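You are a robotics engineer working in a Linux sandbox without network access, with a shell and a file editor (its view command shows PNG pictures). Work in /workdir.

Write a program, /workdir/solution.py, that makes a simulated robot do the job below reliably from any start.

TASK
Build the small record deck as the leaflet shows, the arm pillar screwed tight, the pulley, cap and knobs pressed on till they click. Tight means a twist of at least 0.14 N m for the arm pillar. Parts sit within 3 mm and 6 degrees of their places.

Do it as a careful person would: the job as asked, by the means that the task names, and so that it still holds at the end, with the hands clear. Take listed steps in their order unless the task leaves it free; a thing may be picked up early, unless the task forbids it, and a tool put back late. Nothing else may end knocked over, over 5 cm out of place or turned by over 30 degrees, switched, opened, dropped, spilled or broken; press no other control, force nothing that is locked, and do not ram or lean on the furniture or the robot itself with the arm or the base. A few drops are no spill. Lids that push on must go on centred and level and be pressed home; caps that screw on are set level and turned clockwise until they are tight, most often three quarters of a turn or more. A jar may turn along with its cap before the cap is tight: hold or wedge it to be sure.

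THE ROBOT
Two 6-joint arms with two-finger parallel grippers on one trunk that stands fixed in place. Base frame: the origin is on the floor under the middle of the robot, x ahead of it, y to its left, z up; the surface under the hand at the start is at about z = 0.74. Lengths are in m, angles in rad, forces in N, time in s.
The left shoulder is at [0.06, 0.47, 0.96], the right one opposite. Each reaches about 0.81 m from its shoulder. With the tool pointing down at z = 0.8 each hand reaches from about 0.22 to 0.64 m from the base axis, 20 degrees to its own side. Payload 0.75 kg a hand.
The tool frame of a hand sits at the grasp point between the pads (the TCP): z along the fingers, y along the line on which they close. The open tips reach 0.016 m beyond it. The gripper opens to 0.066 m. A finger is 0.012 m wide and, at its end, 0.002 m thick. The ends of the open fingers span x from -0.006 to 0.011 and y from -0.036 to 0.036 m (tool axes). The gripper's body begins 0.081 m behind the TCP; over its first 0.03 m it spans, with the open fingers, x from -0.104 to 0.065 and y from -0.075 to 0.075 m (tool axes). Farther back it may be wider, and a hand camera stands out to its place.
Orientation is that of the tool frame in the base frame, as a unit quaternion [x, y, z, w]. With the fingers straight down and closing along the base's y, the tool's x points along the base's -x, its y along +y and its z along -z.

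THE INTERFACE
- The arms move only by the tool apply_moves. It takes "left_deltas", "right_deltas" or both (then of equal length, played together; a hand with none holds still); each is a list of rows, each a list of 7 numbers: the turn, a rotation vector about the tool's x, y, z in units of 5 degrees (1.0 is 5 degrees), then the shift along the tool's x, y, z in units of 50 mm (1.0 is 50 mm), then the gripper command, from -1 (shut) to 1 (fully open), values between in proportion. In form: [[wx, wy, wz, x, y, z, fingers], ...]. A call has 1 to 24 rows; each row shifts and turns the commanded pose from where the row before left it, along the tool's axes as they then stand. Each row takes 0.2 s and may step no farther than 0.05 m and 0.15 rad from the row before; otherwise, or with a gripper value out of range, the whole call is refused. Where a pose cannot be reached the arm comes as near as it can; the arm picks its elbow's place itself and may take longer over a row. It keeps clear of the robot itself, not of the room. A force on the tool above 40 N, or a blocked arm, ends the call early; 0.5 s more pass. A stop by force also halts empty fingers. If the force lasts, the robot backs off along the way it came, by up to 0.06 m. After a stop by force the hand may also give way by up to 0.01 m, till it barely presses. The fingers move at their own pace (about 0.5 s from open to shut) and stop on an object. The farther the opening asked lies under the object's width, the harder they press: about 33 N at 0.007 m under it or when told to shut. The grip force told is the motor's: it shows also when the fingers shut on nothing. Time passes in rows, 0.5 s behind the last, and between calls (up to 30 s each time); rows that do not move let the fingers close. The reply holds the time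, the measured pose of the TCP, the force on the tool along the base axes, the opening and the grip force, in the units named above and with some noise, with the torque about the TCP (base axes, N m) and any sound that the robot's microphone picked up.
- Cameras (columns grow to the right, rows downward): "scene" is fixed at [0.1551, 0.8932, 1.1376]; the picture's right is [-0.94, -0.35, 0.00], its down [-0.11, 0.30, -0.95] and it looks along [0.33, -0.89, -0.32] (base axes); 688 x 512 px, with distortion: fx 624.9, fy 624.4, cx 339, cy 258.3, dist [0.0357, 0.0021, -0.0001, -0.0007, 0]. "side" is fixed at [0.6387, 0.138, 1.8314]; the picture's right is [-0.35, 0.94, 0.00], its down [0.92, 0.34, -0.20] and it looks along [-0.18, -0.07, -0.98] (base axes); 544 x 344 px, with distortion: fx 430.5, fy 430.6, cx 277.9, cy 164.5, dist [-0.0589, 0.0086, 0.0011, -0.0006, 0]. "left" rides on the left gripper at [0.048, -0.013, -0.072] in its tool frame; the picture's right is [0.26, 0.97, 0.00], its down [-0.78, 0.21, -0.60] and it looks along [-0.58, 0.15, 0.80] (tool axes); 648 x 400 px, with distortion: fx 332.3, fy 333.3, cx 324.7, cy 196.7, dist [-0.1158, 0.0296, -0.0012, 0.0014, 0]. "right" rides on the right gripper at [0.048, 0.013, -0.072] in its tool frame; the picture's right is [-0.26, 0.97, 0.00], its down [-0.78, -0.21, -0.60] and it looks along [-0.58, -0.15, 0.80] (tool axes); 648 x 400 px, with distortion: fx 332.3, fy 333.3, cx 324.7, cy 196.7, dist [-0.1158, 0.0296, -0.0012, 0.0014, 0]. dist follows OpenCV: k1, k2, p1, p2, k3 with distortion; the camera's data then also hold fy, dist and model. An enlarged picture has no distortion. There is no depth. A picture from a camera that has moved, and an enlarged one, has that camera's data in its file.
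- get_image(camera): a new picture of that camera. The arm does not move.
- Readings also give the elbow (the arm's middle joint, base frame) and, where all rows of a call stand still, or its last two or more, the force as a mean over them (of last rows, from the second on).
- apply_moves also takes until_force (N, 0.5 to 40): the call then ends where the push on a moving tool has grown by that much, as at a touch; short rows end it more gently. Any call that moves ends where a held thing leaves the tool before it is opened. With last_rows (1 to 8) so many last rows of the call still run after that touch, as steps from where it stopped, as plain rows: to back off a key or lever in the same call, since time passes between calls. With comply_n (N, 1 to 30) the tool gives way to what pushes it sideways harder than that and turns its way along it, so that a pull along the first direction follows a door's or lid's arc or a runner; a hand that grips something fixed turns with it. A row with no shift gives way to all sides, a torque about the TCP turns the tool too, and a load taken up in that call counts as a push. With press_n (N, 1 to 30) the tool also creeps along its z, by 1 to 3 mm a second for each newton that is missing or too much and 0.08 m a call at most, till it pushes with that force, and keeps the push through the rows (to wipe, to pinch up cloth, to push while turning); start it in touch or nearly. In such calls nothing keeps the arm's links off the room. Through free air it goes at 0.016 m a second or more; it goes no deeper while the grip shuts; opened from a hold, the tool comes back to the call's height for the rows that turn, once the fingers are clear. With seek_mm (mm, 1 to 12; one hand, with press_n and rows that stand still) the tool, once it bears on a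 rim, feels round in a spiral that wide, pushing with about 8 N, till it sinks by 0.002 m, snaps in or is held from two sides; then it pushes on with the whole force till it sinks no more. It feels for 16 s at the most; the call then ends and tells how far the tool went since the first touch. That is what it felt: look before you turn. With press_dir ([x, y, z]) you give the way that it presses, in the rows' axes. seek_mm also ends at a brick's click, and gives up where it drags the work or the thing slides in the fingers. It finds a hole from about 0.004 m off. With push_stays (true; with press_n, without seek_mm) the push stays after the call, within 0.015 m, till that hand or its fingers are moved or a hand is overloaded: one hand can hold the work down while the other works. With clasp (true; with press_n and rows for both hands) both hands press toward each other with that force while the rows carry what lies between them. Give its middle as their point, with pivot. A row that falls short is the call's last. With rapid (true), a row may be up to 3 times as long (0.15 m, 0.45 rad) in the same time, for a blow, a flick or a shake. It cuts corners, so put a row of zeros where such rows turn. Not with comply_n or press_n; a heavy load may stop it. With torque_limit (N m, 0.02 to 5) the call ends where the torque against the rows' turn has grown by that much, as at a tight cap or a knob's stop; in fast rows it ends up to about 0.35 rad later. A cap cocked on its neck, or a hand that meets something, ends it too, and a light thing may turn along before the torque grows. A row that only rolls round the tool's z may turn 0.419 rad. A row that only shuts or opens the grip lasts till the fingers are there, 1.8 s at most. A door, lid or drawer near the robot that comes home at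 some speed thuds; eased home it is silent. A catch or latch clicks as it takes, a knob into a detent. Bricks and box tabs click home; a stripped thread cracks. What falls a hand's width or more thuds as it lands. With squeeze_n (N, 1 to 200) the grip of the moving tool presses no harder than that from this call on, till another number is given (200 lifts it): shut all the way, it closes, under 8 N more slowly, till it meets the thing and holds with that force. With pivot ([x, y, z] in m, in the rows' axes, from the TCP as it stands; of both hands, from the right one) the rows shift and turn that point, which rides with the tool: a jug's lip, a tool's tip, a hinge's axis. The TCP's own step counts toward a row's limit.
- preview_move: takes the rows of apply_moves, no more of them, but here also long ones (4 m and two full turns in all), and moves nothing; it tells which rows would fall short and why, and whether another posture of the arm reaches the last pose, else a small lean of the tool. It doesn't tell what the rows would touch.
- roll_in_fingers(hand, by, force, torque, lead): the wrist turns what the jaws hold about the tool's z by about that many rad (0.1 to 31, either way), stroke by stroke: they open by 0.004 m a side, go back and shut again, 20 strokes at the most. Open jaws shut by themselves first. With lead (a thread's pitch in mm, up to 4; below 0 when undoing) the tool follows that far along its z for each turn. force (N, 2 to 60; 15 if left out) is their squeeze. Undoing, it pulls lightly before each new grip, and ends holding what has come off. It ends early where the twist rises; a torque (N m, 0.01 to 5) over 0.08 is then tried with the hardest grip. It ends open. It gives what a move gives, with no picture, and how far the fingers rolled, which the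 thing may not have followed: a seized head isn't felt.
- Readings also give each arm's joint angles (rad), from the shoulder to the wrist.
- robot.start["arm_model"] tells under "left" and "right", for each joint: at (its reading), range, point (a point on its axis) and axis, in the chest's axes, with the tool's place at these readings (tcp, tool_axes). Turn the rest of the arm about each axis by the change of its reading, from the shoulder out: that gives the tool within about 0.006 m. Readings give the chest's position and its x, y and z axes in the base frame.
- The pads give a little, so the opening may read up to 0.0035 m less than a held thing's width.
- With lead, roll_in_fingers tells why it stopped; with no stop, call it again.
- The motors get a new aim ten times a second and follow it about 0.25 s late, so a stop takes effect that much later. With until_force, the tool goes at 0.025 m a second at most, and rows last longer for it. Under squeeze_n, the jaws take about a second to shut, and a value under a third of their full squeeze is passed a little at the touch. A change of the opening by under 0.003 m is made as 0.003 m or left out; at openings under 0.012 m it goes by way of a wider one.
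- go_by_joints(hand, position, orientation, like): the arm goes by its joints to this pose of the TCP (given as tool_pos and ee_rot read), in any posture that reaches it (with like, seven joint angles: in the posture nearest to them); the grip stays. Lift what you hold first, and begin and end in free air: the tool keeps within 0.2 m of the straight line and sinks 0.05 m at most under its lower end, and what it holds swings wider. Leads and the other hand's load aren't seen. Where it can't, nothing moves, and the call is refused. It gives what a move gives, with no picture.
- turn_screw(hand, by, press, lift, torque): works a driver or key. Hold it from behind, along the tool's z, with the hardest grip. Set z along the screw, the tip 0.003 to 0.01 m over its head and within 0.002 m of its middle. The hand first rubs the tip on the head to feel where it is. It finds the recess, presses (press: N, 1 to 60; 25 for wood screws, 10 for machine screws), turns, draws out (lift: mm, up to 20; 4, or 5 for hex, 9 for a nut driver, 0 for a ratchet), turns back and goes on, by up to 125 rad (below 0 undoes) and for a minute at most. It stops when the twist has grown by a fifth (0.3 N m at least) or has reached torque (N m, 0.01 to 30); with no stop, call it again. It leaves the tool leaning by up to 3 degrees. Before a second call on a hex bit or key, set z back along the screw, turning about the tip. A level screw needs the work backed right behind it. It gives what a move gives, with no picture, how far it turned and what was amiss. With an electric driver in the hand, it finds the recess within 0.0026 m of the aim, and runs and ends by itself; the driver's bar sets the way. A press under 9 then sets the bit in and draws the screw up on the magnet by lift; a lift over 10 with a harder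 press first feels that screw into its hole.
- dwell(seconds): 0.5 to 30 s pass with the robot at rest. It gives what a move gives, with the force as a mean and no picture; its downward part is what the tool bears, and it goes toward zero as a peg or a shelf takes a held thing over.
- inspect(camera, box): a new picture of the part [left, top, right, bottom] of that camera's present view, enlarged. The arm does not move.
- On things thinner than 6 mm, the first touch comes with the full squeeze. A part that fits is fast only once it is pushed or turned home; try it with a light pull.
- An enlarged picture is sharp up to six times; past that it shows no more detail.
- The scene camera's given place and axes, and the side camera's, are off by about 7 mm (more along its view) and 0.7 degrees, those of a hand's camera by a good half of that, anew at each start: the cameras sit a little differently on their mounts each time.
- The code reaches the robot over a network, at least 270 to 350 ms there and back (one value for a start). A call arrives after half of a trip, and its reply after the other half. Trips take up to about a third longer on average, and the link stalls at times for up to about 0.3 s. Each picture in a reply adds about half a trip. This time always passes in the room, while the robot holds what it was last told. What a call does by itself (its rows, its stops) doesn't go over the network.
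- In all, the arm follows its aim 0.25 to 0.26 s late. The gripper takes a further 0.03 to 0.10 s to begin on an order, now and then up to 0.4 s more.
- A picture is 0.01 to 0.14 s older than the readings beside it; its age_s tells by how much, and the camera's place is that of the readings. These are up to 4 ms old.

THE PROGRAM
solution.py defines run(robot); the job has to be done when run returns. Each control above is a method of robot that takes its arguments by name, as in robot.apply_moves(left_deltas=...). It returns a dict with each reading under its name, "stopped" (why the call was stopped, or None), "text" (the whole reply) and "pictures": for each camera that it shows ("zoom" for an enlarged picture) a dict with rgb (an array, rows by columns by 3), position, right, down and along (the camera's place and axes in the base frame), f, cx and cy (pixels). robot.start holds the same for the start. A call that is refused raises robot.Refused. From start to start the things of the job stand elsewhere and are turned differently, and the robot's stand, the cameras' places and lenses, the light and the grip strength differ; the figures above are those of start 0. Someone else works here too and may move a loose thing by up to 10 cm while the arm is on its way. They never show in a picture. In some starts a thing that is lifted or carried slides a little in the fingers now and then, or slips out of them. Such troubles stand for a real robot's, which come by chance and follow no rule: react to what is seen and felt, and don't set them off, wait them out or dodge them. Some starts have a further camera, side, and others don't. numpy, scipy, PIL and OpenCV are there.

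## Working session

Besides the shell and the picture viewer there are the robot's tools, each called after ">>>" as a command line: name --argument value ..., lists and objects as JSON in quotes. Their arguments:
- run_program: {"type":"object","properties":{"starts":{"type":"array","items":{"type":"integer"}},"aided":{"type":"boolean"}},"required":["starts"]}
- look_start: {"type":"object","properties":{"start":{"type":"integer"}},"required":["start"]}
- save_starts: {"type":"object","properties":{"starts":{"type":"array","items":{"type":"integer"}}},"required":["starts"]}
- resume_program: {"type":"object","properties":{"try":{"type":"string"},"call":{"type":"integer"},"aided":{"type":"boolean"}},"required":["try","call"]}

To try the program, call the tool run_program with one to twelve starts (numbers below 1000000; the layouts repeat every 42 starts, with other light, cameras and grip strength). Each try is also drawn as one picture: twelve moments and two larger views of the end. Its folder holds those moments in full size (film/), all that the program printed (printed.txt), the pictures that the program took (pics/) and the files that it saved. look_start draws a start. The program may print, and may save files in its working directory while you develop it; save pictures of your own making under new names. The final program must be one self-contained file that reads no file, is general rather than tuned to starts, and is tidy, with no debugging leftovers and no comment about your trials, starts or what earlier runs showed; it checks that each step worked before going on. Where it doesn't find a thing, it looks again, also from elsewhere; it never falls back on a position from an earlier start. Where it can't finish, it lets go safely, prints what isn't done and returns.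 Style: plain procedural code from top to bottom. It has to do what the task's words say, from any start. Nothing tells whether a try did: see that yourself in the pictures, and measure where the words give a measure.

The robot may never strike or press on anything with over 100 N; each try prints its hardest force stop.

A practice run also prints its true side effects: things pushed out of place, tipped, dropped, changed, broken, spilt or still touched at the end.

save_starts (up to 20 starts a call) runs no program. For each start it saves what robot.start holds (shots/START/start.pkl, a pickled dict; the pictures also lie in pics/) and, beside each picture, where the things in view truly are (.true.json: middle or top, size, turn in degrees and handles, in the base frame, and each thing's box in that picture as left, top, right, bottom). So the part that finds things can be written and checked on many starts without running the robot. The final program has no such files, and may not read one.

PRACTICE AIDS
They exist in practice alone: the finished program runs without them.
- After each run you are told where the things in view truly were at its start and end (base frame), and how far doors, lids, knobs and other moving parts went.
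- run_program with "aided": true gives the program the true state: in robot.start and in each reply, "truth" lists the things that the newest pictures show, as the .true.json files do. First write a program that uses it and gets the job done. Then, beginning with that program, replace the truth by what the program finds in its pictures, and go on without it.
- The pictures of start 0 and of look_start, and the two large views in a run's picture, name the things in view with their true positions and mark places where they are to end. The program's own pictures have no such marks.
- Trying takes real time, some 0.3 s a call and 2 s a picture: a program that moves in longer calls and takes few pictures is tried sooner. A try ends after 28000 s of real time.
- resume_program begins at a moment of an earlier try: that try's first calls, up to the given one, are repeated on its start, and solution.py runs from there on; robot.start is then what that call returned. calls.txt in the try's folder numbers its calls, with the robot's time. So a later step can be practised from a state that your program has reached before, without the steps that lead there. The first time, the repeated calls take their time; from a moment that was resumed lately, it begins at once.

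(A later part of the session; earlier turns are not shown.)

```bash
cd /workdir && cat src/f_motion.py src/h_parts.py src/i_planning.py
```

```text
# ---------------------------------------------------------------- moving
# Friction keeps each joint anywhere in a band round its command. An arm's `lag` is how far each joint reads
# above its command while it turns upward; turning downward it reads a band's width higher.

FRICTION_BAND = np.array([6, 44, 14, 4, 7, 6]) * 0.001
USUAL_LAG = np.array([-2.5, 8, -3, -2, -3, -2.5]) * 0.001
LAG_RANGE = np.array([5, 18, 10, 8, 8, 6]) * 0.001
JOINT_STIFFNESS = np.array([140, 265, 227, 75, 140, 25])  # N m for each radian that a joint is held off its command.
FULL_GAP = 0.066
PARKED = np.array([0, -0.45, 1.75, 0, 1.5, 0])


def listen(reply):
    S.clicks += any(word in line for line in reply.get("text", "").splitlines() if "heard" in line for word in ("snap", "click"))
    return reply


def take_reading(reading):
    S.reading = listen(reading)
    for arm in S.arms:
        arm.q = joints_at(arm, read_tool(arm), np.delete(reading[arm.name + "_joint angles"], 2) * JOINT_SIGNS[arm.name])
        arm.gap = reading[arm.name + "_finger_gap"]


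def read_tool(arm):
    return frame(S.reading[arm.name + "_tool_pos"], Rotation.from_quat(S.reading[arm.name + "_ee_rot"]).as_matrix())


def force_on(arm):
    return np.array(S.reading[arm.name + "_ft_force"])


def strain_for(arm, force, point):
    """How far the command must lie beyond the joints for this point of the tool to press with this force."""
    tool, axes, points = chain(arm, arm.q)
    return np.cross(axes, carry(tool, point) - points) @ force / JOINT_STIFFNESS


def guess_command(arm):
    """Infers the command from the readings, after a call that has set it to the measured pose."""
    bearing = strain_for(arm, -EZ * np.clip(force_on(arm)[2] - 3, 0, 8), np.zeros(3))
    arm.aim = arm.q + bearing - arm.lag - FRICTION_BAND * (0.5, 0, 0.5, 0.5, 0.5, 0.5)


def send_rows(arm, rows, **options):
    """Plays these rows; false if the call was cut short."""
    rows = [[float(value) for value in row] + [float(2 * arm.opening / FULL_GAP - 1)] for row in rows]
    take_reading(S.robot.apply_moves(**{arm.name + "_deltas": rows}, **options))
    if S.reading["stopped"] or "out of reach" in S.reading["text"]:
        guess_command(arm)
        return False
    return True


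def command(arm, aims):
    """Commands these joint angles, a row each; false if the call was cut short."""
    rows = []
    for aim in aims:
        step = inv(chain(arm, arm.aim)[0]) @ chain(arm, aim)[0]
        parts = int(max(norm(step[:3, 3]) / 0.045, norm(rotvec(step[:3, :3])) / 0.14)) + 1
        poses = [chain(arm, q)[0] for q in np.linspace(arm.aim, aim, parts + 1)]
        steps = [inv(a) @ b for a, b in zip(poses, poses[1:])]
        rows += [np.r_[rotvec(s[:3, :3]) / (5 * DEG), s[:3, 3] / 0.05] for s in steps]
        arm.aim = aim
    return all(send_rows(arm, rows[first:first + 24]) for first in range(0, len(rows), 24))


def learn_lag(arm, way, gain):
    """Updates the lag of the joints that have just turned this way (1, -1 or 0 for each)."""
    strain = arm.q - arm.aim
    edge = strain - FRICTION_BAND * (way < 0)
    lag = np.clip(arm.lag + gain * (way != 0) * (edge - arm.lag), strain - FRICTION_BAND, strain)
    arm.lag = np.clip(lag, USUAL_LAG - LAG_RANGE, USUAL_LAG + LAG_RANGE)
    arm.aim = arm.aim + lag - arm.lag  # Any more than that means that the command is not where it was thought to be.


def follow(arm, path, free=True):
    """Leads the joints through these readings, taking up the friction band wherever one turns back."""
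    start = arm.q
    lag, aims, last = np.clip(start - arm.aim, arm.lag, arm.lag + FRICTION_BAND), [], start
    way = np.zeros(6)
    for q in path:
        moving = np.abs(q - last) > 0.0004
        way, last = np.where(moving, np.sign(q - last), way), np.where(moving, q, last)
        aims.append(q - np.where(way > 0, arm.lag, np.where(way < 0, arm.lag + FRICTION_BAND, lag)))
    if not command(arm, aims):
        return False
    if free:
        learn_lag(arm, way * (np.abs(path - start).max(0) > 0.002), 0.85)
    return True


def paced(arm, path, stride):
    """The path cut into rows of about this length, with shorter ones at both ends."""
    poses = [chain(arm, q)[0] for q in path]
    steps = [twist_between(a, b) for a, b in zip(poses, poses[1:])]
    run = np.r_[0, np.cumsum([max(norm(s[:3]), 0.25 * norm(s[3:])) + 1e-9 for s in steps])]
    count = int(run[-1] / stride) + 1
    strides = np.r_[0.4, np.ones(count), 0.4, 0.12, 0.04] if run[-1] > 2 * MM else np.ones(1)
    marks = np.cumsum(strides) / strides.sum() * run[-1]
    return np.array([np.interp(marks, run, joint) for joint in np.transpose(path)]).T


def straight_path(arm, T):
    here = true_tool(arm)
    step = twist_between(here, T)
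    return [arm.q] + [reading_for(arm, nudged(here, step * share)) for share in np.linspace(0, 1, 9)[1:]]


def glide(arm, T, stride=0.012, free=True):
    """Takes the tool to T on a straight line; false if the call was cut short."""
    path = np.array(straight_path(arm, T))
    if ((path[-1] < JOINT_LOW - 0.12) | (path[-1] > JOINT_HIGH + 0.06)).any() or np.abs(np.diff(path, axis=0)).max() > 0.5:
        raise Setback("a pose is out of the arm's reach")
    return follow(arm, paced(arm, path, stride), free)


CUBE = np.stack(np.meshgrid(*[np.linspace(-1, 1, 21)] * 3), -1).reshape(-1, 3)


def nudge(arm, point, shift, way, free=True):
    """Shifts a point that rides with the tool by a few millimetres, most exactly across `way`.

    Small turns are followed unevenly, so the command is only shifted: as far as it takes with the joints' friction."""
    tool, axes, points = chain(arm, arm.q)
    per_shift = np.linalg.inv(np.c_[np.cross(axes, tool[:3, 3] - points), axes].T)[:, :3]
    lever, weights = np.cross(axes, carry(tool, point) - points), np.eye(3) - 0.7 * np.outer(way, way)
    best = shift
    for span in (7 * MM, 0.8 * MM):
        tries = best + span * CUBE
        strain = arm.q - arm.aim - tries @ per_shift.T
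        turns = np.clip(strain, arm.lag, arm.lag + FRICTION_BAND) - strain
        pick = ((((turns @ lever - shift) @ weights) ** 2).sum(1) + 0.01 * ((tries - shift) ** 2).sum(1)).argmin()
        best, turn = tries[pick], turns[pick]
    aimed = chain(arm, arm.aim)[0]
    arm.aim = joints_for(arm, shifted(aimed, best))
    if not send_rows(arm, [np.r_[0, 0, 0, best @ aimed[:3, :3] / 0.1]] * 2):
        return False
    if free:
        learn_lag(arm, np.sign(turn) * (np.abs(turn) > 0.0005), 0.5)
    return True


def must(done):
    if not done:
        raise Setback("the arm was stopped")


def miss_of(arm, T, point, way):
    """How far the point lies from where it would with the tool at T: across `way`, and short along it."""
    miss = carry(T, point) - carry(true_tool(arm), point)
    return miss - way * (miss @ way), float(miss @ way)


def close_in(arm, T, point, way, gap, tolerance, slack=3.5 * MM):
    """Creeps along `way` toward the tool pose T till the point is in line with its place, and short of it by the gap
    or up to `slack` more."""
    for _ in range(8):
        across, short = miss_of(arm, T, point, way)
        spare = short - gap
        note('close', None, None, [], np.r_[across, spare] * 1000)
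        if norm(across) < tolerance and -1 * MM < spare < slack:
            return
        step = spare - 0.3 * slack
        must(nudge(arm, point, 0.85 * across + way * np.minimum(step, max(2 * MM, step - 2 * MM)), way))


def lean(arm, force, point):
    """Makes a point of the tool press on what it touches with this force; false if the call was cut short."""
    strain = strain_for(arm, force, point)
    edge = np.clip(strain / 0.01, -1, 1) * (0.5, 1, 1, 0, 0, 0)
    return command(arm, np.linspace(arm.aim, arm.q + strain - arm.lag - FRICTION_BAND * (1 - edge) / 2, 4)[1:])


def set_fingers(arm, opening):
    arm.opening = float(np.clip(opening, 0, FULL_GAP))
    send_rows(arm, np.zeros((2, 6)))


def way_up(arm, q, ground, points):
    """Joint readings that lead straight up from q till these points on the tool are well clear of everything."""
    path, T = [q], true_tool(arm, q)
    while len(path) < 10 and clearance(ground, T, points, ROOMY) < 0.012 and within_reach(arm, shifted(T, EZ * 0.008), -0.05):
        T = shifted(T, EZ * 0.008)
        path.append(reading_for(arm, T))


def travel(arm, goal):
    """Swings the joints to these readings, in an arch high enough to clear everything."""
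    points = hand_points(max(arm.gap, arm.opening))[0]
    if arm.held:
        points = np.r_[points, carry(arm.grasp, arm.held.skin)]
    ground = ground_map(bodies())
    up, down = way_up(arm, arm.q, ground, points), way_up(arm, goal, ground, points)[::-1]
    if norm(true_tool(arm, goal)[:2, 3] - true_tool(arm)[:2, 3]) < 0.004 and np.abs(goal - arm.q).max() < 0.15:
        up, down = up[:1], down[-1:]
    share = np.linspace(0, 1, 61)[:, None]
    arch = np.minimum(1, 7 * np.minimum(share, 1 - share)) * np.array([0, -1, 0, 0, 0, 0])
    across = np.clip(1.2 * share - 0.1, 0, 1)
    best = None
    for height in np.arange(0, 0.65, 0.05):
        path = up[-1] + (across if height else share) * (down[0] - up[-1]) + height * arch
        tools = np.array([true_tool(arm, q) for q in path])
        free = clearance(ground, tools, points, ROOMY)
        ends = [free[end] - 0.004 + 0.5 * np.linalg.norm(tools[:, :3, 3] - tools[end, :3, 3], axis=1) for end in (0, -1)]
        lack = (np.minimum(0.012, np.minimum(*ends)) - free).max()
        if best is None or lack < best[0]:
            best = (lack, path)
        if lack <= 0:
            break
    path = np.r_[paced(arm, up, 0.012)[:-2], paced(arm, np.r_[best[1], down], 0.022 if arm.held else 0.032)]
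    if not follow(arm, path):
        raise Setback("the arm was stopped on its way")


def park(arm):
    if np.abs(arm.q - PARKED).max() > 0.1:
        travel(arm, PARKED)


def go(arm, T):
    """Takes the tool to T through free space, with the other arm out of the way."""
    for other in S.arms:
        if other is not arm:
            park(other)
    travel(arm, reading_for(arm, T))


# ---------------------------------------------------------------- the parts, their places and the ways to hold them
# A grip is (middle, closing axis, width) in the part's frame. A grasp is a tool pose in that frame. A stance is a way
# in which the part can lie on level ground.

UPRIGHT, INVERTED, LYING, SIDEWAYS = np.eye(3), rot(EX * np.pi), rot(EX * np.pi / 2), rot(EY * np.pi / 2)
GRASP_TILTS = np.array([0, 10, 18, 25, 32, 38, 42, 45, 48, 54, 65, 78, 90]) * DEG
PAD_POINTS = np.array([(3, 0, 4), (3.3, 0, 8), (3.6, 0, 11)]) * MM
FINGER_ROOM = 12 * MM
PEDESTAL = cylinder(20, -12, 0, "green")  # The tone arm waits on a stand as wide as its hub; the fingers must stay above it.


def grasps_of(solids, grips):
    grasps = []
    tilts = np.unique(wrap(np.r_[GRASP_TILTS, -GRASP_TILTS, np.pi - GRASP_TILTS, np.pi + GRASP_TILTS]).round(6))
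    for middle, closing, width in grips:
        points = hand_points(width * MM + FINGER_ROOM / 2)[0]
        first = -EY if abs(closing[2]) > 0.5 else -EZ
        for tilt in tilts if closing[2] == 0 else [0]:
            along = rot(closing * tilt) @ first
            R = np.c_[np.cross(closing, along), closing, along]
            for shallow, pad in enumerate(PAD_POINTS):
                T = frame(np.array(middle) * MM - R @ pad, R)
                if not hidden(solids, carry(T, points), T[:3, 3] - 5 * along, -0.7 * MM).any():
                    grasps.append((T, width * MM, 0.06 * shallow ** 1.5))
    poses, widths, costs = (np.array(column) for column in zip(*grasps))
    return SimpleNamespace(poses=poses, widths=widths, costs=costs)


def make_part(name, label, colour, seat, depth, grips, stances, turns=36, two_faced=False, base=None, way=-EZ, mouth=(0, 0, 0),
              fastening=None):
    """`seat` is the part's final pose in the frame of its base (a part's name, or else the plinth). It gets there by
    sliding `depth` millimetres along `way`, `mouth` first. It looks the same after any of `turns` equal turns."""
    shape = SHAPES[name]
    middle = (shape.corners.min(0) + shape.corners.max(0)) / 2
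    symmetries = [frame(R=rot(EZ * 2 * np.pi * n / turns)) for n in range(turns)]
    if two_faced:
        symmetries += [T @ frame(2 * middle, INVERTED) for T in symmetries]
    grasps = grasps_of(shape.solids + (PEDESTAL.solids if name == "arm" else []), grips)
    return SimpleNamespace(
        name=name, label=label, colour=colour, core=max(shape.solids, key=lambda solid: np.ptp(solid.corners, axis=0).prod()),
        shape=shape, middle=middle, skin=skin(shape, (8 if name == "platter" else 5) * MM), seat=seat, depth=depth * MM,
        radius=np.linalg.norm(shape.corners - middle, axis=1).max(), grasps=grasps, stances=stances,
        symmetries=np.array(symmetries), round=turns > 4, two_faced=two_faced, base=base, way=way, mouth=np.array(mouth) * MM,
        fastening=fastening, stands=name not in ("spindle", "rest"), level=way[2] == 0,
        pose=None, mounted=False, fastened=False, done=False, last_seen=None, not_at=[], places=None, move=None,
        mishaps=np.zeros((2, len(grasps.poses))), clicks=0, efforts=0, doubts=0, setbacks=0)


def seat_at(place, height=0, R=None):
    return frame((np.array(place) + EZ * height) * MM, R)


def round_grips(height, width, length):
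    return [((0, 0, height), EY, width)] + [((0, 0, length / 2), way, length) for way in (EZ, -EZ)]


def both_ways(middle, closing, width):
    return [(middle, closing, width), (middle, -closing, width)]


def list_parts():
    """The parts in the leaflet's order."""
    any_way = (UPRIGHT, INVERTED, LYING)
    box_ways = (UPRIGHT, SIDEWAYS, SIDEWAYS.T, INVERTED, LYING, LYING.T)
    hub_grips = [grip for turn in (-40, -20, 0, 20, 40) for grip in both_ways((0, 0, 11), rot(EZ * turn * DEG) @ EX, 22)]
    return [
        make_part("pulley", "motor pulley", "brass", seat_at(MOTOR_SHAFT, 1.5), 9.5, round_grips(9, 14, 15), any_way,
                  fastening="click"),
        make_part("idler", "idler wheel", "red", seat_at(IDLER_POST, 3.2), 13, round_grips(7.5, 40, 12), (UPRIGHT, LYING),
                  two_faced=True),
        make_part("spindle", "spindle", "metal", seat_at(BEARING, -22), 22, [((0, 0, 34), EY, 28)], (LYING, UPRIGHT)),
        make_part("platter", "platter", "cork", seat_at(BEARING, 4), 26, [((0, 0, 30), EY, 37)], (UPRIGHT,), mouth=(0, 0, 16)),
        make_part("rest", "arm rest", "cream", seat_at(SOCKET, -13), 13, [((0, 0, 31), EX, 18), ((0, 0, 31), EY, 12)],
                  (LYING, SIDEWAYS, UPRIGHT), turns=2),
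        make_part("pillar", "arm pillar", "black", seat_at(STUD, 0.2), 13.8, [((0, 0, 14), EY, 26)], (UPRIGHT, LYING),
                  fastening="screw"),
        make_part("arm", "tone arm", "metal", seat_at(STUD, 24.2), 25, hub_grips, (UPRIGHT,), turns=1),
        make_part("cap", "pivot cap", "orange", seat_at((0, 0, 16)), 9, round_grips(8, 19, 14), any_way, base="arm",
                  fastening="click"),
        make_part("headshell", "headshell", "black", seat_at((0, -116, -6)), 13, both_ways((0, -3, 14), EX, 16), box_ways,
                  turns=1, base="arm", way=EY, mouth=(0, 15, 14)),
        make_part("counterweight", "counterweight", "metal", seat_at((0, 25.5, 8), R=LYING.T), 23.5,
                  [((0, 0, 0), EY, 24), ((0, 0, 0), EZ, 18)], (LYING, UPRIGHT), two_faced=True, base="arm", way=-EY,
                  mouth=(0, 0, -9)),
        make_part("weight", "record weight", "brass", seat_at((0, 0, 34)), 10, round_grips(9, 40, 16), any_way, base="platter"),
        *[make_part("knob", label, "cream", seat_at(shaft, 2), 10, round_grips(9, 22, 16), any_way, fastening="click")
          for label, shaft in zip(("speed knob", "volume knob"), KNOB_SHAFTS)]]


def part_named(name):
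    return next(part for part in S.parts if part.name == name)


def base_pose(part):
    return plinth_pose() if part.base is None else pose_of(part_named(part.base))


def run_in(part):
    """The straight move that takes the part from clear of its seat into it."""
    return base_pose(part)[:3, :3] @ part.way * (part.depth + 0.008)


def resting(part, R, place):
    """The part's pose when it lies turned like this with its middle over a place on the ground."""
    return frame(place - np.r_[(R @ part.middle)[:2], (part.shape.corners @ R[2]).min()], R)


def headings(part, stance, count):
    """The stance turned about the vertical, as far as that makes a difference."""
    return [stance] if part.round and abs(stance[2, 2]) > 0.9 else [
        rot(EZ * 2 * np.pi * n / count) @ stance for n in range(count)]


# ---------------------------------------------------------------- planning
# A part goes to its seat in one grasp, or by way of put-downs that let it change hands or be turned over.

BACK_OFF, LIFT = 0.035, 0.04
FAIR_COST = 1.2


def list_liberties():
    """Ways of bending a grasp in a tight place, the mildest first: (cost, change of the tool's pose, finger room)."""
    pad = frame(PAD_POINTS[1])
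    turns = [(0, np.zeros(3))] + [(angle / 12, axis * angle * side * DEG) for side in (-1, 1)
                                  for axis, angle in ((EX, 10), (EZ, 14), (EX, 18), (EX, 26))]
    return sorted([(cost + 0.2 * abs(aside) + 0.2 * back + 0.05 * (12 - room),
                    frame((aside * MM, 0, -back * MM)) @ pad @ frame(R=rot(turn)) @ inv(pad), room * MM)
                   for cost, turn in turns for aside in (0, -2.5, 2.5) for back in (0, 2.5) for room in (12, 6)],
                  key=lambda liberty: liberty[0])


LIBERTIES = list_liberties()


def reach_margin(arm, T):
    q = joints_for(arm, T) - S.calibration[arm.state][:6]
    return np.minimum(q - JOINT_LOW, JOINT_HIGH - q).min(-1)


def moved(poses, shifts):
    poses = poses.copy()
    poses[..., :3, 3] += shifts
    return poses


def tool_costs(arm, tools, gap, ground, approach):
    """What speaks against each of these tool poses, which the held part reaches by the move `approach`."""
    costs, live = np.full(len(tools), np.inf), np.flatnonzero(tools[:, 2, 2] < -0.35)
    stages = np.array([tools[live], moved(tools[live], -BACK_OFF * tools[live, :3, 2]), moved(tools[live], -approach)])
    margin = np.minimum(reach_margin(arm, stages).min(0), reach_margin(arm, moved(stages[2], EZ * 0.01)))
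    points, maps = hand_points(gap)
    good = margin > 0
    for every in (12, 1):
        good[good] = clearance(ground, stages[:, good], points[::every], maps[::every]).min(0) > 0.3 * MM
    free = clearance(ground, stages[:, good], points, maps + 1).min(0)
    costs[live[good]] = (0.25 * (1 + stages[0, good, 2, 2]) + 4 * np.clip(0.25 - margin[good], 0, None) ** 2
                         + np.interp(free, np.array([-20, -2, 0, 3]) * MM, (1.0, 0.6, 0.2, 0))
                         + 0.02 * np.abs(joints_for(arm, stages[0, good])[:, 5]))
    return costs


def grasp_costs(part, grasps, pose, ground, approach=-EZ * LIFT, liberty=LIBERTIES[0]):
    """For each arm and grasp: the least cost of holding the part at this pose, and the tool pose that has it."""
    tools = pose @ part.symmetries @ (grasps.poses @ liberty[1])[:, None]
    costs = np.zeros((len(S.arms),) + tools.shape[:2])
    for n, arm in enumerate(S.arms):
        for width in set(grasps.widths):
            alike = tools[grasps.widths == width]
            costs[n, grasps.widths == width] = tool_costs(
                arm, alike.reshape(-1, 4, 4), width + liberty[2], ground, approach).reshape(alike.shape[:2])
    return costs.min(2) + liberty[0], tools[np.arange(len(tools)), costs.argmin(2)]


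def seat_costs(part, grasps, ground):
    costs, tools = grasp_costs(part, grasps, base_pose(part) @ part.seat, ground, run_in(part))
    return 2 * costs, tools


def free_spots(part, ground):
    """Level places with room for the part, first those that both arms reach best."""
    spots = []
    for height in (S.board[2, 3], plinth_pose()[2, 3]):
        room = cv2.distanceTransform((np.abs(ground[EXACT] - height) < 0.7 * MM).astype(np.uint8), cv2.DIST_L2, 5) * MM
        grid = np.argwhere(room[::8, ::8] > min(part.radius, 0.04) + 0.008) * 8
        spots.append(np.c_[grid * MM + MAP_CORNER, np.full(len(grid), height), np.minimum(room[tuple(grid.T)], 0.07)])
    spots, chosen = np.vstack(spots), []
    distances = np.array([np.linalg.norm(spots[:, :2] - arm.shoulder[:2], axis=1) for arm in S.arms])
    for unease in [distances.max(0)] * 4 + [np.abs(own - 0.5) for own in distances] * 2:
        unease = unease - 1.5 * spots[:, 3]
        for spot in chosen:
            unease = unease + (np.linalg.norm(spots[:, :3] - spot, axis=1) < 0.05)
        chosen.append(spots[unease.argmin(), :3])
    return chosen


def stop_overs(part, ground):
    """The poses in which the part may be set down, each with the cost of getting from there to the seat, and that
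    cost for each arm and grasp with the part in the hand."""
    places = []
    for spot in free_spots(part, ground):
        for stance in part.stances:
            for R in headings(part, stance, 12) if stance is not UPRIGHT or part.stands else []:
                pose = resting(part, R, spot)
                if clearance(ground, pose, part.skin, ROOMY) > -5 * MM:
                    places.append(SimpleNamespace(pose=pose, risk=1.3 if part.round and abs(R[2, 2]) < 0.5 else 1.0,
                                                  costs=grasp_costs(part, part.grasps, pose, ground)[0]))
    ahead = seat_costs(part, part.grasps, ground)[0]
    for _ in range(4):
        for place in places:
            place.ahead = place.risk + (place.costs + ahead + part.grasps.costs).min()
            ahead = np.minimum(ahead, place.costs + place.ahead)
    return places, ahead


def plan_pick(part):
    """The arm, tool pose and grasp with which the best way to the seat begins; None if there is no way."""
    ground, pose = ground_map(bodies([part])), pose_of(part)
    ahead, places, best = seat_costs(part, part.grasps, ground)[0], None, None
    if not np.isfinite(ahead).any():
        return None
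    for liberty in LIBERTIES:
        start, tools = grasp_costs(part, part.grasps, pose, ground, run_in(part) if part.mounted else -EZ * LIFT, liberty)
        start = start + part.grasps.costs + part.mishaps
        if places is None and (start + ahead).min() > FAIR_COST:
            places, ahead = stop_overs(part, ground)
        n, grasp = np.unravel_index((start + ahead).argmin(), ahead.shape)
        if (start + ahead)[n, grasp] < (best.cost if best else np.inf):
            held = inv(tools[n, grasp] @ inv(liberty[1])) @ pose
            best = SimpleNamespace(arm=S.arms[n], tool=tools[n, grasp], grasp=grasp, part_in_hand=held, width=part.grasps.widths[grasp],
                                   room=liberty[2], cost=(start + ahead)[n, grasp], own_cost=start[n, grasp], places=places)
        if best and best.own_cost < liberty[0] + 0.6:
            break
    return best


def plan_place(arm, places):
    """Where the held part goes next: the tool's pose, and whether that is at the part's seat. None if nowhere."""
    part, n, ground = arm.held, S.arms.index(arm), ground_map(bodies())
    grasps = SimpleNamespace(poses=inv(arm.grasp)[None], widths=np.array([arm.gap]))
    costs, tools = seat_costs(part, grasps, ground)
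    options = [(costs[n, 0], tools[n, 0], True)]
    if costs[n, 0] > FAIR_COST:
        for place in places or stop_overs(part, ground)[0]:
            costs, tools = grasp_costs(part, grasps, place.pose, ground)
            options.append((costs[n, 0] + min(place.ahead, 20), tools[n, 0], False))
    cost, tool, final = min(options, key=lambda option: option[0])
    return (tool, final) if np.isfinite(cost) else None
```

```bash
cd /workdir && cat src/g_looking.py src/j_finding.py
```

```text
# ---------------------------------------------------------------- looking and calibrating

SIGHT_SLOPE = 27 * DEG  # The middle of what the fingers leave free, as an angle from the tool's axis.
CALIBRATION_VIEWS = ((0.3, 0, 0.6, 0), (0.27, -0.9, 0.5, 0.35), (0.24, -1.7, 0.3, 0.3), (0.22, 0, 0.95, 0),
                     (0.26, 0.9, 0.5, -0.35), (0.24, 1.7, 0.3, -0.3), (0.2, 0, 0.55, 0))
VIEW_SPREADS = np.r_[[0.3 * MM] * 3, [0.12 * DEG] * 3]


def tool_turned(azimuth, tilt, lean=0.0):
    """The tool's axes with the fingers tilted from straight down toward the azimuth and leant sideways."""
    return rot(EZ * azimuth) @ rot(-EY * tilt) @ rot(EX * lean) @ np.diag([-1.0, 1, -1])


def outlook(arm, tool):
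    """What the hand's camera would have before it with the tool at this pose."""
    view = SimpleNamespace(**vars(arm.lens), arm=arm, pan=np.eye(4), carried=[(fingers(arm.gap), np.eye(4))])
    view.carried += [(arm.held.shape, arm.grasp)] if arm.held else []
    place_view(view, tool)
    return view


def shot(arm, points=None):
    """A picture from a hand's camera: its whole view, or an enlarged part round these points."""
    view = outlook(arm, true_tool(arm))
    if points is None:
        picture = listen(S.robot.get_image(camera=arm.name))["pictures"][arm.name]
        arm.q = joints_at(arm, given_camera(picture) @ inv(arm.given_mount), arm.q)
    else:
        pixels, size = project(view, points)[0], np.array(view.rgb.shape[1::-1])
        half = size / 2 * np.clip((np.ptp(pixels, axis=0) / size).max() * 1.1 + 0.03, 0.25, 0.95)
        middle = np.clip((pixels.min(0) + pixels.max(0)) / 2, half, size - half)
        box = [int(value) for value in np.r_[middle - half, middle + half]]
        picture = listen(S.robot.inspect(camera=arm.name, box=box))["pictures"]["zoom"]
        camera = chain(arm, arm.q)[0] @ arm.given_mount
        arm.q = joints_at(arm, frame(picture["position"], camera[:3, :3]) @ inv(arm.given_mount), arm.q)
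        view.pan = frame(R=(inv(chain(arm, arm.q)[0] @ arm.given_mount) @ given_camera(picture))[:3, :3])
    view = SimpleNamespace(**{**vars(view), **vars(make_view(picture)), "q": arm.q})
    place_view(view, true_tool(arm))
    return view


def place_view(view, tool):
    view.tool, view.pose = tool, tool @ view.arm.mount @ view.pan
    view.blockers = [(shape, tool @ T) for shape, T in view.carried]


def facing(view, things):
    """The view with these further things hiding what lies behind them."""
    return SimpleNamespace(**{**vars(view), "blockers": view.blockers + things})


def fit_mount(arm, views):
    """Finds how the camera sits on the hand from its pictures of the open fingers."""
    views = [SimpleNamespace(**{**vars(view), "pose": arm.given_mount, "blockers": []}) for view in views]
    shape, eye = finger_edges(arm.gap), arm.given_mount[:3, 3]
    lever = np.eye(6)
    lever[:3, 3:] = np.cross(eye, np.eye(3))
    prior = lever.T @ stiffness(3 * MM, 0.25 * DEG) @ lever
    fits = [fit_pose(shape, frame(T[:3, 3]), views, prior, np.array([3, 2, 1, 0.7, 0.5, 0.3]) * MM, np.eye(4))
            for view in views for _, T in shift_search(shape, np.eye(4), view, 10 * MM, 0.7 * MM, 2)]
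    arm.mount = inv(max(fits, key=lambda fit: fit.score).pose) @ arm.given_mount


def sighting_slopes(arm, q, point):
    """How a thing at this point, seen from the hand, seems to shift and turn with each term of the calibration."""
    tool, axes, points = chain(arm, q + joint_errors(arm, q, S.calibration))
    joints = np.c_[np.cross(axes, point - points), axes].T
    turns = np.c_[np.cross(tool[:3, :3].T, point - tool[:3, 3]), tool[:3, :3].T].T
    slopes = np.zeros((6, len(S.calibration)))
    slopes[:, arm.state] = np.c_[joints, joints[:, 1:] * gravity_levers(arm, q),
                                 np.r_[tool[:3, :3], np.zeros((3, 3))], turns]
    return slopes


PLINTH_SLOPES = np.c_[np.zeros((6, 2 * len(ARM_SPREADS))), np.eye(6)[:, [0, 1, 2, 5]]]


def view_jitter(view, point):
    """The covariance that play in the joints adds to a pose measured from the hand."""
    lever = np.eye(6)
    lever[:3, 3:] = np.cross(point - view.tool[:3, 3], np.eye(3))
    return lever @ np.diag(VIEW_SPREADS ** 2) @ lever.T


def solve_calibration():
    """Fits the calibration to all sightings of the plinth; odd ones count for little."""
    mean, prior = S.prior[0], np.linalg.inv(S.prior[1])
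    for tolerance in (3000, 300, 30, 30):
        information, gradient = prior.copy(), prior @ (mean - S.calibration)
        for seen in S.sightings:
            miss = twist_between(plinth_pose(), true_tool(seen.arm, seen.q) @ seen.in_hand)
            slopes = PLINTH_SLOPES - sighting_slopes(seen.arm, seen.q, plinth_pose()[:3, 3])
            weighted = slopes.T @ seen.weight / (1 + miss @ seen.weight @ miss / tolerance)
            information, gradient = information + weighted @ slopes, gradient + weighted @ miss
        S.doubt = np.linalg.inv(information)
        S.calibration = S.calibration + S.doubt @ gradient


def loosen_plinth(shift, turn):
    """Allows for the plinth having been moved by about this much since it was last seen."""
    more = np.zeros(len(S.calibration))
    more[PLINTH_STATE] = shift, shift, 0, turn
    S.doubt = (S.doubt + S.doubt.T) / 2 + np.diag(more ** 2)
    S.prior, S.sightings = (S.calibration.copy(), S.doubt), []


def sight_plinth(view, things=(), least=0.42):
    """Fits the plinth in a view, feeds that into the calibration and lays the view where the plinth says it was."""
    shape, expected = SHAPES["plinth"], plinth_pose()
    place_view(view, true_tool(view.arm, view.q))
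    slopes, jitter = PLINTH_SLOPES - sighting_slopes(view.arm, view.q, expected[:3, 3]), view_jitter(view, expected[:3, 3])
    spread, clear = slopes @ S.doubt @ slopes.T + jitter, facing(view, list(things))
    fit = fit_near(shape, expected, clear, spread)
    if S.parts:
        note('plinth', None, fit, [clear], expected)
    if fit.score < least or fit.count < 60:
        return False
    free = fit_pose(shape, fit.pose, [clear], stiffness(10 * MM, 0.1), [0.3 * MM])
    S.sightings = [seen for seen in S.sightings if seen.rgb is not view.rgb] + [SimpleNamespace(
        arm=view.arm, q=view.q, rgb=view.rgb, in_hand=inv(view.tool) @ free.pose,
        weight=np.linalg.inv(np.linalg.inv(free.information) + jitter))]
    solve_calibration()
    place_view(view, plinth_pose() @ inv(fit.pose) @ view.tool)
    return True


def fit_near(shape, expected, view, spread):
    """The best fit of a shape whose pose is known to within this covariance, from several starting poses."""
    spread = (spread + spread.T) / 2
    prior, starts = np.linalg.inv(spread), [expected]
    levers = (shape.corners ** 2).sum(1)
    reach, farthest = np.sqrt(np.trace(spread[:3, :3]) + np.trace(spread[3:, 3:]) * np.array([levers.mean(), levers.max()]) / 2)
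    if farthest > 2.5 * MM:
        count = int(min(60, farthest / (0.5 * MM)))
        variances, axes = np.linalg.eigh(spread[3:, 3:])
        loosest = spread[:, 3:] @ axes[:, 2] / np.sqrt(variances[2])
        draws = np.random.default_rng(0).multivariate_normal(np.zeros(6), spread, count) * 0.7
        draws += np.outer(np.linspace(-2.5, 2.5, count) - draws[:, 3:] @ axes[:, 2] / np.sqrt(variances[2]), loosest)
        found = [hit for draw in draws for hit in shift_search(shape, nudged(expected, draw), view, 2 * reach, min(2 * MM, reach / 4))]
        starts += [T for _, T in sorted(found, key=lambda hit: -hit[0])[:6]]
    widths = np.array([w * MM for w in (4, 2.5, 1.5, 1, 0.7, 0.4, 0.3) if w * MM < 1.5 * reach + 0.5 * MM])
    fits = [fit_pose(shape, T, [view], prior, widths if T is expected else widths[widths < max(1.6 * MM, reach / 4)], expected)
            for T in starts]
    return max(fits, key=lambda fit: fit.score)


def search_plinth(view, tilt):
    """The best fit of the plinth wherever it stands in this view, whose axes may be off by about `tilt`."""
    shape, found = SHAPES["plinth"], []
    height = TABLE_HEIGHT + BOARD_THICKNESS + PLINTH_TOP
    for x in (0.42, 0.48, 0.54):
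        for y in (-0.15, -0.05, 0.05):
            for turn in np.arange(0, np.pi, 5 * DEG):
                found += shift_search(shape, frame((x, y, height), rot(EZ * turn)), view, 0.04, 4 * MM)
    widths, prior = np.array([8, 5, 3, 2, 1.2, 0.8, 0.5]) * MM, stiffness(0.03, (tilt, tilt, 0.1))
    fits = []
    for _, T in sorted(found, key=lambda hit: -hit[0])[:20]:
        for turn in (0, np.pi):
            flat = frame(on_level(view, project(view, T[:3, 3])[0], height)[0], rot(EZ * (heading(T[:3, 0]) + turn)))
            fits.append(fit_pose(shape, flat, [view], prior, widths))
    return max(fits, key=lambda fit: fit.score * min(1, fit.count / 200))


def viewpoint(arm, ground, target, distance, turn, slope, lean=0.0):
    """The free tool pose nearest to one that sees the target from this far, with the line of sight this far
    turned from the arm's own heading and sloped from the vertical."""
    outward, options = heading(target - arm.shoulder), []
    sight = np.array([-np.sin(SIGHT_SLOPE), 0, np.cos(SIGHT_SLOPE)])
    for more_turn in (0, -0.4, 0.4, -0.8, 0.8, -1.3, 1.3):
        for more_slope in np.arange(-0.3, 0.8, 0.1):
            for farther in (0, 0.03, 0.07):
                R = tool_turned(outward + turn + more_turn, slope + more_slope - SIGHT_SLOPE, lean)
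                T = frame(target - R @ (arm.mount[:3, 3] + sight * (distance + farther)), R)
                options.append((abs(more_turn) + 2 * abs(more_slope) + 10 * farther, T))
    poses = np.array([T for _, T in sorted(options, key=lambda option: option[0])])
    poses = poses[within_reach(arm, poses, 0.03)]
    poses = poses[clearance(ground, poses, hand_points(FULL_GAP)[0], ROOMY) > 0.012]
    return poses[0] if len(poses) else None


def look_from(arm, T, points=None):
    arm.opening = arm.opening if arm.held else FULL_GAP
    go(arm, T)
    return shot(arm, points)


def start_up(robot):
    S.robot, S.reading, S.board, S.parts, S.arms = robot, robot.start, None, [], []
    S.random, S.clicks, S.plinth_sure = np.random.default_rng(0), 0, False
    for n, name in enumerate(("left", "right")):
        arm = SimpleNamespace(name=name, shoulder=SHOULDERS[name], held=None, grasp=None, mishaps=0, opening=FULL_GAP,
                              state=slice(n * len(ARM_SPREADS), (n + 1) * len(ARM_SPREADS)))
        arm.lens = make_view(robot.start["pictures"][name])
        arm.given_mount = arm.mount = inv(read_tool(arm)) @ arm.lens.pose
        S.arms.append(arm)
    S.calibration = np.r_[np.zeros(2 * len(ARM_SPREADS)), 0.48, 0, TABLE_HEIGHT + BOARD_THICKNESS + PLINTH_TOP, 0]
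    S.doubt = np.diag(np.r_[ARM_SPREADS, ARM_SPREADS, PLINTH_SPREADS] ** 2)
    loosen_plinth(0, 0)
    take_reading(robot.start)
    for arm in S.arms:
        arm.lag, arm.aim = USUAL_LAG.copy(), arm.q - USUAL_LAG - FRICTION_BAND / 2


def calibrate():
    """Finds the plinth and, from many views of it, how far each arm's readings are off."""
    coarse = search_plinth(make_view(S.robot.start["pictures"]["scene"]), 0.012).pose
    S.calibration[PLINTH_STATE] = coarse[0, 3], coarse[1, 3], S.calibration[PLINTH_STATE][2], heading(coarse[:3, 0])
    loosen_plinth(0, 0)
    views = []
    for arm in S.arms[::-1]:
        poses = [viewpoint(arm, ground_map(bodies()), plinth_pose()[:3, 3], *way) for way in CALIBRATION_VIEWS]
        own = [look_from(arm, T) for T in poses if T is not None]
        fit_mount(arm, own)
        views += own
        for view in own:
            sight_plinth(view)
    for view in views:
        sight_plinth(view)
    return views


def fit_board(views, starts):
    views = [facing(view, [(SHAPES["plinth"], plinth_pose())]) for view in views]
    prior, widths = stiffness((0.05, 0.05, 0.002), (0.001, 0.001, 0.03)), np.array([16, 10, 6, 3, 1.5, 0.8]) * MM
    S.board = max((fit_pose(BOARD, T, views, prior, widths, spacing=12) for T in starts), key=lambda fit: fit.score).pose


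def shown(view, points):
    pixels, depth = project(view, points)
    seen = in_picture(view, pixels) & (depth > 0.02)
    seen[seen] = unblocked(view, points[seen])
    return seen


def survey(points, earlier=()):
    """Takes pictures till, with the earlier ones, they show each of these points from near and from several sides."""
    ground, things, options = ground_map(bodies()), bodies()[2:], []

    def covered(view):
        pixels = project(view, points)[0]
        return shown(facing(view, things), points) & in_picture(view, pixels, 30) & (
            np.linalg.norm(points - view.pose[:3, 3], axis=1) < 0.34)

    for target in points[np.unique(np.round(points[:, :2] / 0.09), axis=0, return_index=True)[1]]:
        for arm in S.arms:
            for turn in (-0.8, 0, 0.8) if norm((target - arm.shoulder)[:2]) < 0.72 else ():
                T = viewpoint(arm, ground, target, 0.23, turn + S.random.uniform(-0.2, 0.2), 0.4)
                options += [] if T is None else [(arm, T, covered(outlook(arm, T)))]
    counts, chosen = sum((covered(view) for view in earlier), np.zeros(len(points))), []
    while options:
        gains = [(0.3 ** counts)[seen & (counts < 3)].sum() for _, _, seen in options]
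        if max(gains) < min(3.0, 0.03 * len(points)):
            break
        chosen.append(options.pop(int(np.argmax(gains))))
        counts += chosen[-1][2]
    views = []
    for arm in sorted(S.arms, key=lambda arm: -np.abs(arm.q - PARKED).max()):
        poses = [T for own, T, _ in chosen if own is arm]
        while poses:
            nearest = np.argmin([np.abs((reading_for(arm, T) - arm.q) * (4, 3, 3, 1, 1, 1)).max() for T in poses])
            views.append(look_from(arm, poses.pop(nearest)))
            sight_plinth(views[-1], things[1:])
    return views


def table_points(margin=0.06):
    """Points a little above the ground, on the board and this far beyond its ends."""
    x, y = np.meshgrid(*[np.arange(-half, half + MM, 0.02) for half in (0.39 + margin, 0.17 + margin / 3)])
    points = carry(S.board, np.c_[x.ravel(), y.ravel(), 0 * x.ravel()])
    points[:, 2] = height_at(fixed_ground(), points) + 8 * MM
    return points


def look_round():
    """Calibrates the arms, finds the board and returns views of all that lies round it."""
    views = calibrate()
    under = shifted(frame(plinth_pose()[:3, 3], rot(EZ * -np.pi / 2)), -EZ * PLINTH_TOP)
    fit_board(views, [shifted(under, (x, y, 0)) for x in (-0.06, -0.02, 0.02, 0.06) for y in (-0.06, -0.02, 0.02, 0.06)])
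    views += survey(table_points(), views)
    fit_board(views, [S.board])
    return views


# ---------------------------------------------------------------- finding the parts
# Colours are judged against the board's green, as ranges of log(red / green), log(blue / green) and log(brightness).

COLOURS = {
    "black": ((0.04, 0.22), (0.03, 0.22), (-3, -0.35)), "brass": ((0.12, 0.36), (-0.7, -0.13), (-1.2, 1)),
    "cream": ((0.11, 0.22), (-0.11, 0.02), (-0.45, 0.9)), "metal": ((0.05, 0.18), (0.07, 0.28), (-1.4, 1)),
    "orange": ((0.48, 1.2), (-0.9, -0.17), (-1.2, 0.7)), "red": ((0.42, 1.3), (-0.05, 0.25), (-1.6, 0.3)),
    "cork": ((0.28, 0.45), (-0.3, -0.1), (-0.6, 0.5)), "hole": ((-0.1, 1.2), (-0.9, 0.3), (-3, -0.75))}
COLOUR_SOFTNESS = (0.035, 0.04, 0.15)
SEARCH_STEP = 2 * MM
FAIR_MERIT, GOOD_MERIT = 0.24, 0.37


def learn_green(views):
    """Notes how the board looks in each hand's camera."""
    board = carry(S.board, np.mgrid[-380:381:10, -150:151:10, 0:1].reshape(3, -1).T * MM)
    for arm in S.arms:
        seen = np.vstack([sample(view.levels[0], project(view, board[shown(view, board)])[0])
                          for view in views if view.arm is arm])
        greenness = np.log((seen[:, 1] + 12) ** 2 / (seen[:, 0] + 12) / (seen[:, 2] + 12))
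        arm.green = np.median(seen[greenness > np.percentile(greenness, 50)], axis=0)


def colour_map(view, colour):
    """How well each pixel of the half-size picture matches the colour, from 0 to 1."""
    if colour not in view.cache:
        red, green, blue = cv2.split(np.log((level(view, 1) + np.float32(12)) / (view.arm.green + 12)))
        tints = (red - green, blue - green, (red + green + blue) / 3)
        miss = sum(((tint - np.clip(tint, *span)) / soft) ** 2
                   for tint, span, soft in zip(tints, COLOURS[colour], COLOUR_SOFTNESS))
        view.cache[colour] = np.exp(-0.5 * miss).astype(np.float16)
    return view.cache[colour]


def colour_charts(views, colours):
    """Maps of where the views agree on each colour with edges nearby, at three heights over the ground."""
    points = carry(S.board, np.moveaxis(np.mgrid[-600:600:3, -240:240:3, 0:1][..., 0], 0, -1) * MM)
    points[..., 2] = height_at(fixed_ground(), points)
    raised = points + EZ * np.array([9, 20, 33]).reshape(3, 1, 1, 1) * MM
    charts, total = {colour: np.zeros(raised.shape[:3]) for colour in colours}, np.full(raised.shape[:3], 0.1)
    for view in views:
        distance = np.linalg.norm(raised - view.pose[:3, 3], axis=3)
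        seen = distance < 0.45
        seen[seen] = shown(view, raised[seen])
        column, row = np.round(project(view, raised[seen])[0] / 2).astype(int).T
        weight = (0.25 / np.maximum(distance[seen], 0.2)) ** 3
        busy = np.minimum(0.15 + 2.5 * cv2.GaussianBlur(edge_maps(view, 1).astype(np.float32).max(0), (0, 0), 2), 1)[row, column]
        total[seen] += weight
        for colour in colours:
            charts[colour][seen] += weight * busy * colour_map(view, colour)[row, column]
    return {colour: chart / total for colour, chart in charts.items()}, points


def likely_places(part, charts, points):
    """The places where a patch of the part's colour and size stands out, the clearest first."""
    size = (0.65 if part.colour == "red" else 0.5) * part.core.bound / (3 * MM)
    standing_out = np.max([cv2.GaussianBlur(chart, (0, 0), size) - 0.8 * cv2.GaussianBlur(chart, (0, 0), 2.5 * size)
                           for chart in charts[part.colour]], axis=0)
    peaks = (standing_out >= cv2.dilate(standing_out, np.ones((9, 9)))) & (standing_out > 0.12 * standing_out.max())
    return points[peaks][np.argsort(-standing_out[peaks])]


def visible_patches(shape, T, view):
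    """The pixels and colours of the sample points on those faces of the shape that the view shows."""
    points, normals, colours = shape.patches
    eye = carry(inv(T), view.pose[:3, 3])
    seen = np.flatnonzero((unit(eye - points) * normals).sum(1) > 0.25)
    seen = seen[~hidden(shape.solids, points[seen], eye) & shown(view, carry(T, points[seen]))]
    return project(view, carry(T, points[seen]))[0], colours[seen]


def lookup(maps, layers, pixels):
    spots = np.clip(np.round(pixels).astype(int), 0, np.array(maps.shape[:0:-1]) - 1)
    return maps[layers, spots[..., 1], spots[..., 0]].astype(np.float32)


def colour_matches(shape, T, view, offsets):
    """How well each visible patch has its colour, for each of these offsets in the picture."""
    pixels, colours = visible_patches(shape, T, view)
    matches = np.zeros((len(offsets), len(pixels)))
    for colour in set(colours):
        matches[:, colours == colour] = lookup(colour_map(view, colour)[None], 0, (pixels[colours == colour] + offsets[:, None]) / 2)
    return np.where(colours == "metal", 0.65 + 0.25 * matches, matches)  # Bare metal mirrors whatever is near.


def merit(edges, colours):
    return edges * (0.25 + 0.75 * colours)


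def orientations(part, place):
    """The ways in which the part may lie at this place: level, or tipped over the board's edge."""
    turns = [R for stance in part.stances for R in headings(part, stance, 60 if part.name == "arm" else 18)]
    local = carry(inv(S.board), place)
    for axis, half in ((EX, 0.39), (EY, 0.16)):
        if abs(abs(local @ axis) - half) < 0.022 and part.radius < 0.05:
            hinge = np.cross(EZ, S.board[:3, :3] @ axis * np.sign(local @ axis))
            turns += [rot(hinge * tilt * DEG) @ R for R in turns[:19] for tilt in (18, 38)]
    return turns


def pose_guesses(part, views, place, reach, ground):
    """For each orientation, the best pose of the part on the ground within reach of the place; the best first."""
    steps = np.arange(-reach, reach + 1e-6, SEARCH_STEP)
    shifts, guesses = np.array([(x, y, 0) for x in steps for y in steps]), []
    for R in orientations(part, place):
        T = frame((place - R @ part.core.centre) * (1, 1, 0), R)
        corners = carry(T, part.shape.corners)
        shifts[:, 2] = (height_at(ground, corners + shifts[:, None]) - corners[:, 2]).max(1)
        rise = EZ * np.median(shifts[:, 2])
        T, edges, colours = shifted(T, rise), [], []
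        for view in views:
            _, pixels, normals, depth = visible_edges(part.shape, T, view, 3)
            if len(pixels) < 8:
                continue
            core = carry(T, part.core.centre)
            offsets = project(view, core + shifts - rise)[0] - project(view, core)[0]
            n = int(np.clip(np.round(np.log2(0.7 * SEARCH_STEP * view.f / np.median(depth))), 0, 4))
            every = len(pixels) // 60 + 1
            ways = np.round(np.arctan2(normals[::every, 1], normals[::every, 0]) / (np.pi / 8)).astype(int) % 8
            edges.append(lookup(edge_maps(view, n), ways, (pixels[::every] + offsets[:, None]) / 2 ** n + 1))
            colours.append(colour_matches(part.shape, T, view, offsets))
        if edges:
            edges, colours = np.hstack(edges), np.hstack(colours)
            scores = merit(edges.sum(1) / (edges.shape[1] + 10), colours.sum(1) / (colours.shape[1] + 1))
            guesses.append((scores.max(), shifted(T, shifts[scores.argmax()] - rise)))
    return sorted(guesses, key=lambda guess: -guess[0])


def judge(part, pose, views):
    """The merit of a pose by its edges and the colours inside them; each view may be off by a millimetre or two."""
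    fits = [fit_pose(part.shape, pose, [view], stiffness(1.5 * MM, 0.01), np.array([1.3, 0.8, 0.5]) * MM) for view in views]
    colours = np.hstack([colour_matches(part.shape, fit.pose, view, np.zeros((1, 2))) for fit, view in zip(fits, views)])
    counts = np.array([min(fit.count, 120) for fit in fits])
    edges = np.exp(counts @ np.log([fit.score + 0.01 for fit in fits]) / (counts.sum() + 1e-9))
    return merit(edges * counts.sum() / (counts.sum() + 10), colours.sum() / (colours.size + 1))


def about(T, point, prior):
    """A prior on the twist of a point of the thing, restated for the twist of the thing's frame."""
    lever = np.eye(6)
    lever[:3, 3:] = np.cross(T[:3, :3] @ point, np.eye(3))
    return lever.T @ prior @ lever


def refine(part, views, guess):
    prior = about(guess, part.middle, stiffness((4 * MM, 4 * MM, 2 * MM), (0.12, 0.12, 0.2)))
    widths = np.array([4, 2.5, 2, 1.3, 1][0 if part.radius > 0.05 else 2:]) * MM
    fit = fit_pose(part.shape, guess, views, prior, widths)
    fit.merit = judge(part, fit.pose, views) * (0.9 if fit.pose[2, 2] < -0.7 and not part.two_faced else 1)
    return fit


def views_of(place, radius, views, things):
    """The nearest views that show the place, with only those blockers that may hide something within the radius."""
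    found = []
    for view in sorted(views, key=lambda view: norm(view.pose[:3, 3] - place)):
        eye, near = view.pose[:3, 3], []
        for shape, T in view.blockers + things:
            offsets = carry(T, [solid.centre for solid in shape.solids]) - eye
            along = np.clip(offsets @ unit(place - eye), 0, norm(place - eye))
            aside = np.linalg.norm(offsets - np.outer(along, unit(place - eye)), axis=1) - radius * along / norm(place - eye)
            solids = [solid for solid, gap in zip(shape.solids, aside) if gap < solid.bound]
            near += [(SimpleNamespace(solids=solids), T)] if solids else []
        view = SimpleNamespace(**{**vars(view), "blockers": near})
        if len(found) < 5 and shown(view, place + EZ * np.array([[0.012], [0.02]])).any():
            found.append(view)
    return found


def search_part(part, views, places, reach):
    """The best fit of the part near any of these places; None if no view shows them."""
    ground, things = fixed_ground(), bodies([part])[2:]
    sights = [views_of(place, part.radius * 1.5 + reach + 0.02, views, things) for place in places]
    guesses = [(score - 0.02 * rank, T, own) for place, own in zip(places, sights)
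               for rank, (score, T) in enumerate(pose_guesses(part, own[:3], place, reach, ground)[:5])]
    fits = [refine(part, own, T) for _, T, own in sorted(guesses, key=lambda guess: -guess[0])[:10]]
    return max(fits, key=lambda fit: fit.merit, default=None)


def ruled_out(part, place):
    """Whether another part is known to lie at this place, or a look from near has not shown this one there."""
    others = [(carry(pose_of(other), other.core.centre), 0.85 * other.core.bound) for other in S.parts
              if other is not part and other.pose is not None and not (other.name == "platter" and other.mounted)]
    return any(norm((middle - place)[:2]) < radius for middle, radius in others + [(spot, 0.015) for spot in part.not_at])


def find_parts(views):
    """Looks in these views for all parts whose place isn't known: clear fits at likely places count first, then
    clear fits elsewhere, then faint ones."""
    missing = sorted([part for part in S.parts if part.pose is None], key=lambda part: -part.radius)
    charts, points = colour_charts([facing(view, bodies()[2:]) for view in views], {part.colour for part in missing})
    for least, counts in ((GOOD_MERIT, [6]), (GOOD_MERIT, [6, 16, 28]), (0.17, [8])):
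        for part in missing:
            places = [place for place in likely_places(part, charts, points) if not ruled_out(part, place)]
            for first, last in zip([0] + counts, counts):
                if part.pose is None and places[first:last]:
                    fit = search_part(part, views, places[first:last], 14 * MM + 0.1 * part.core.bound)
                    if fit and fit.merit > least:
                        part.pose = fit.pose
                        part.fit = fit
```

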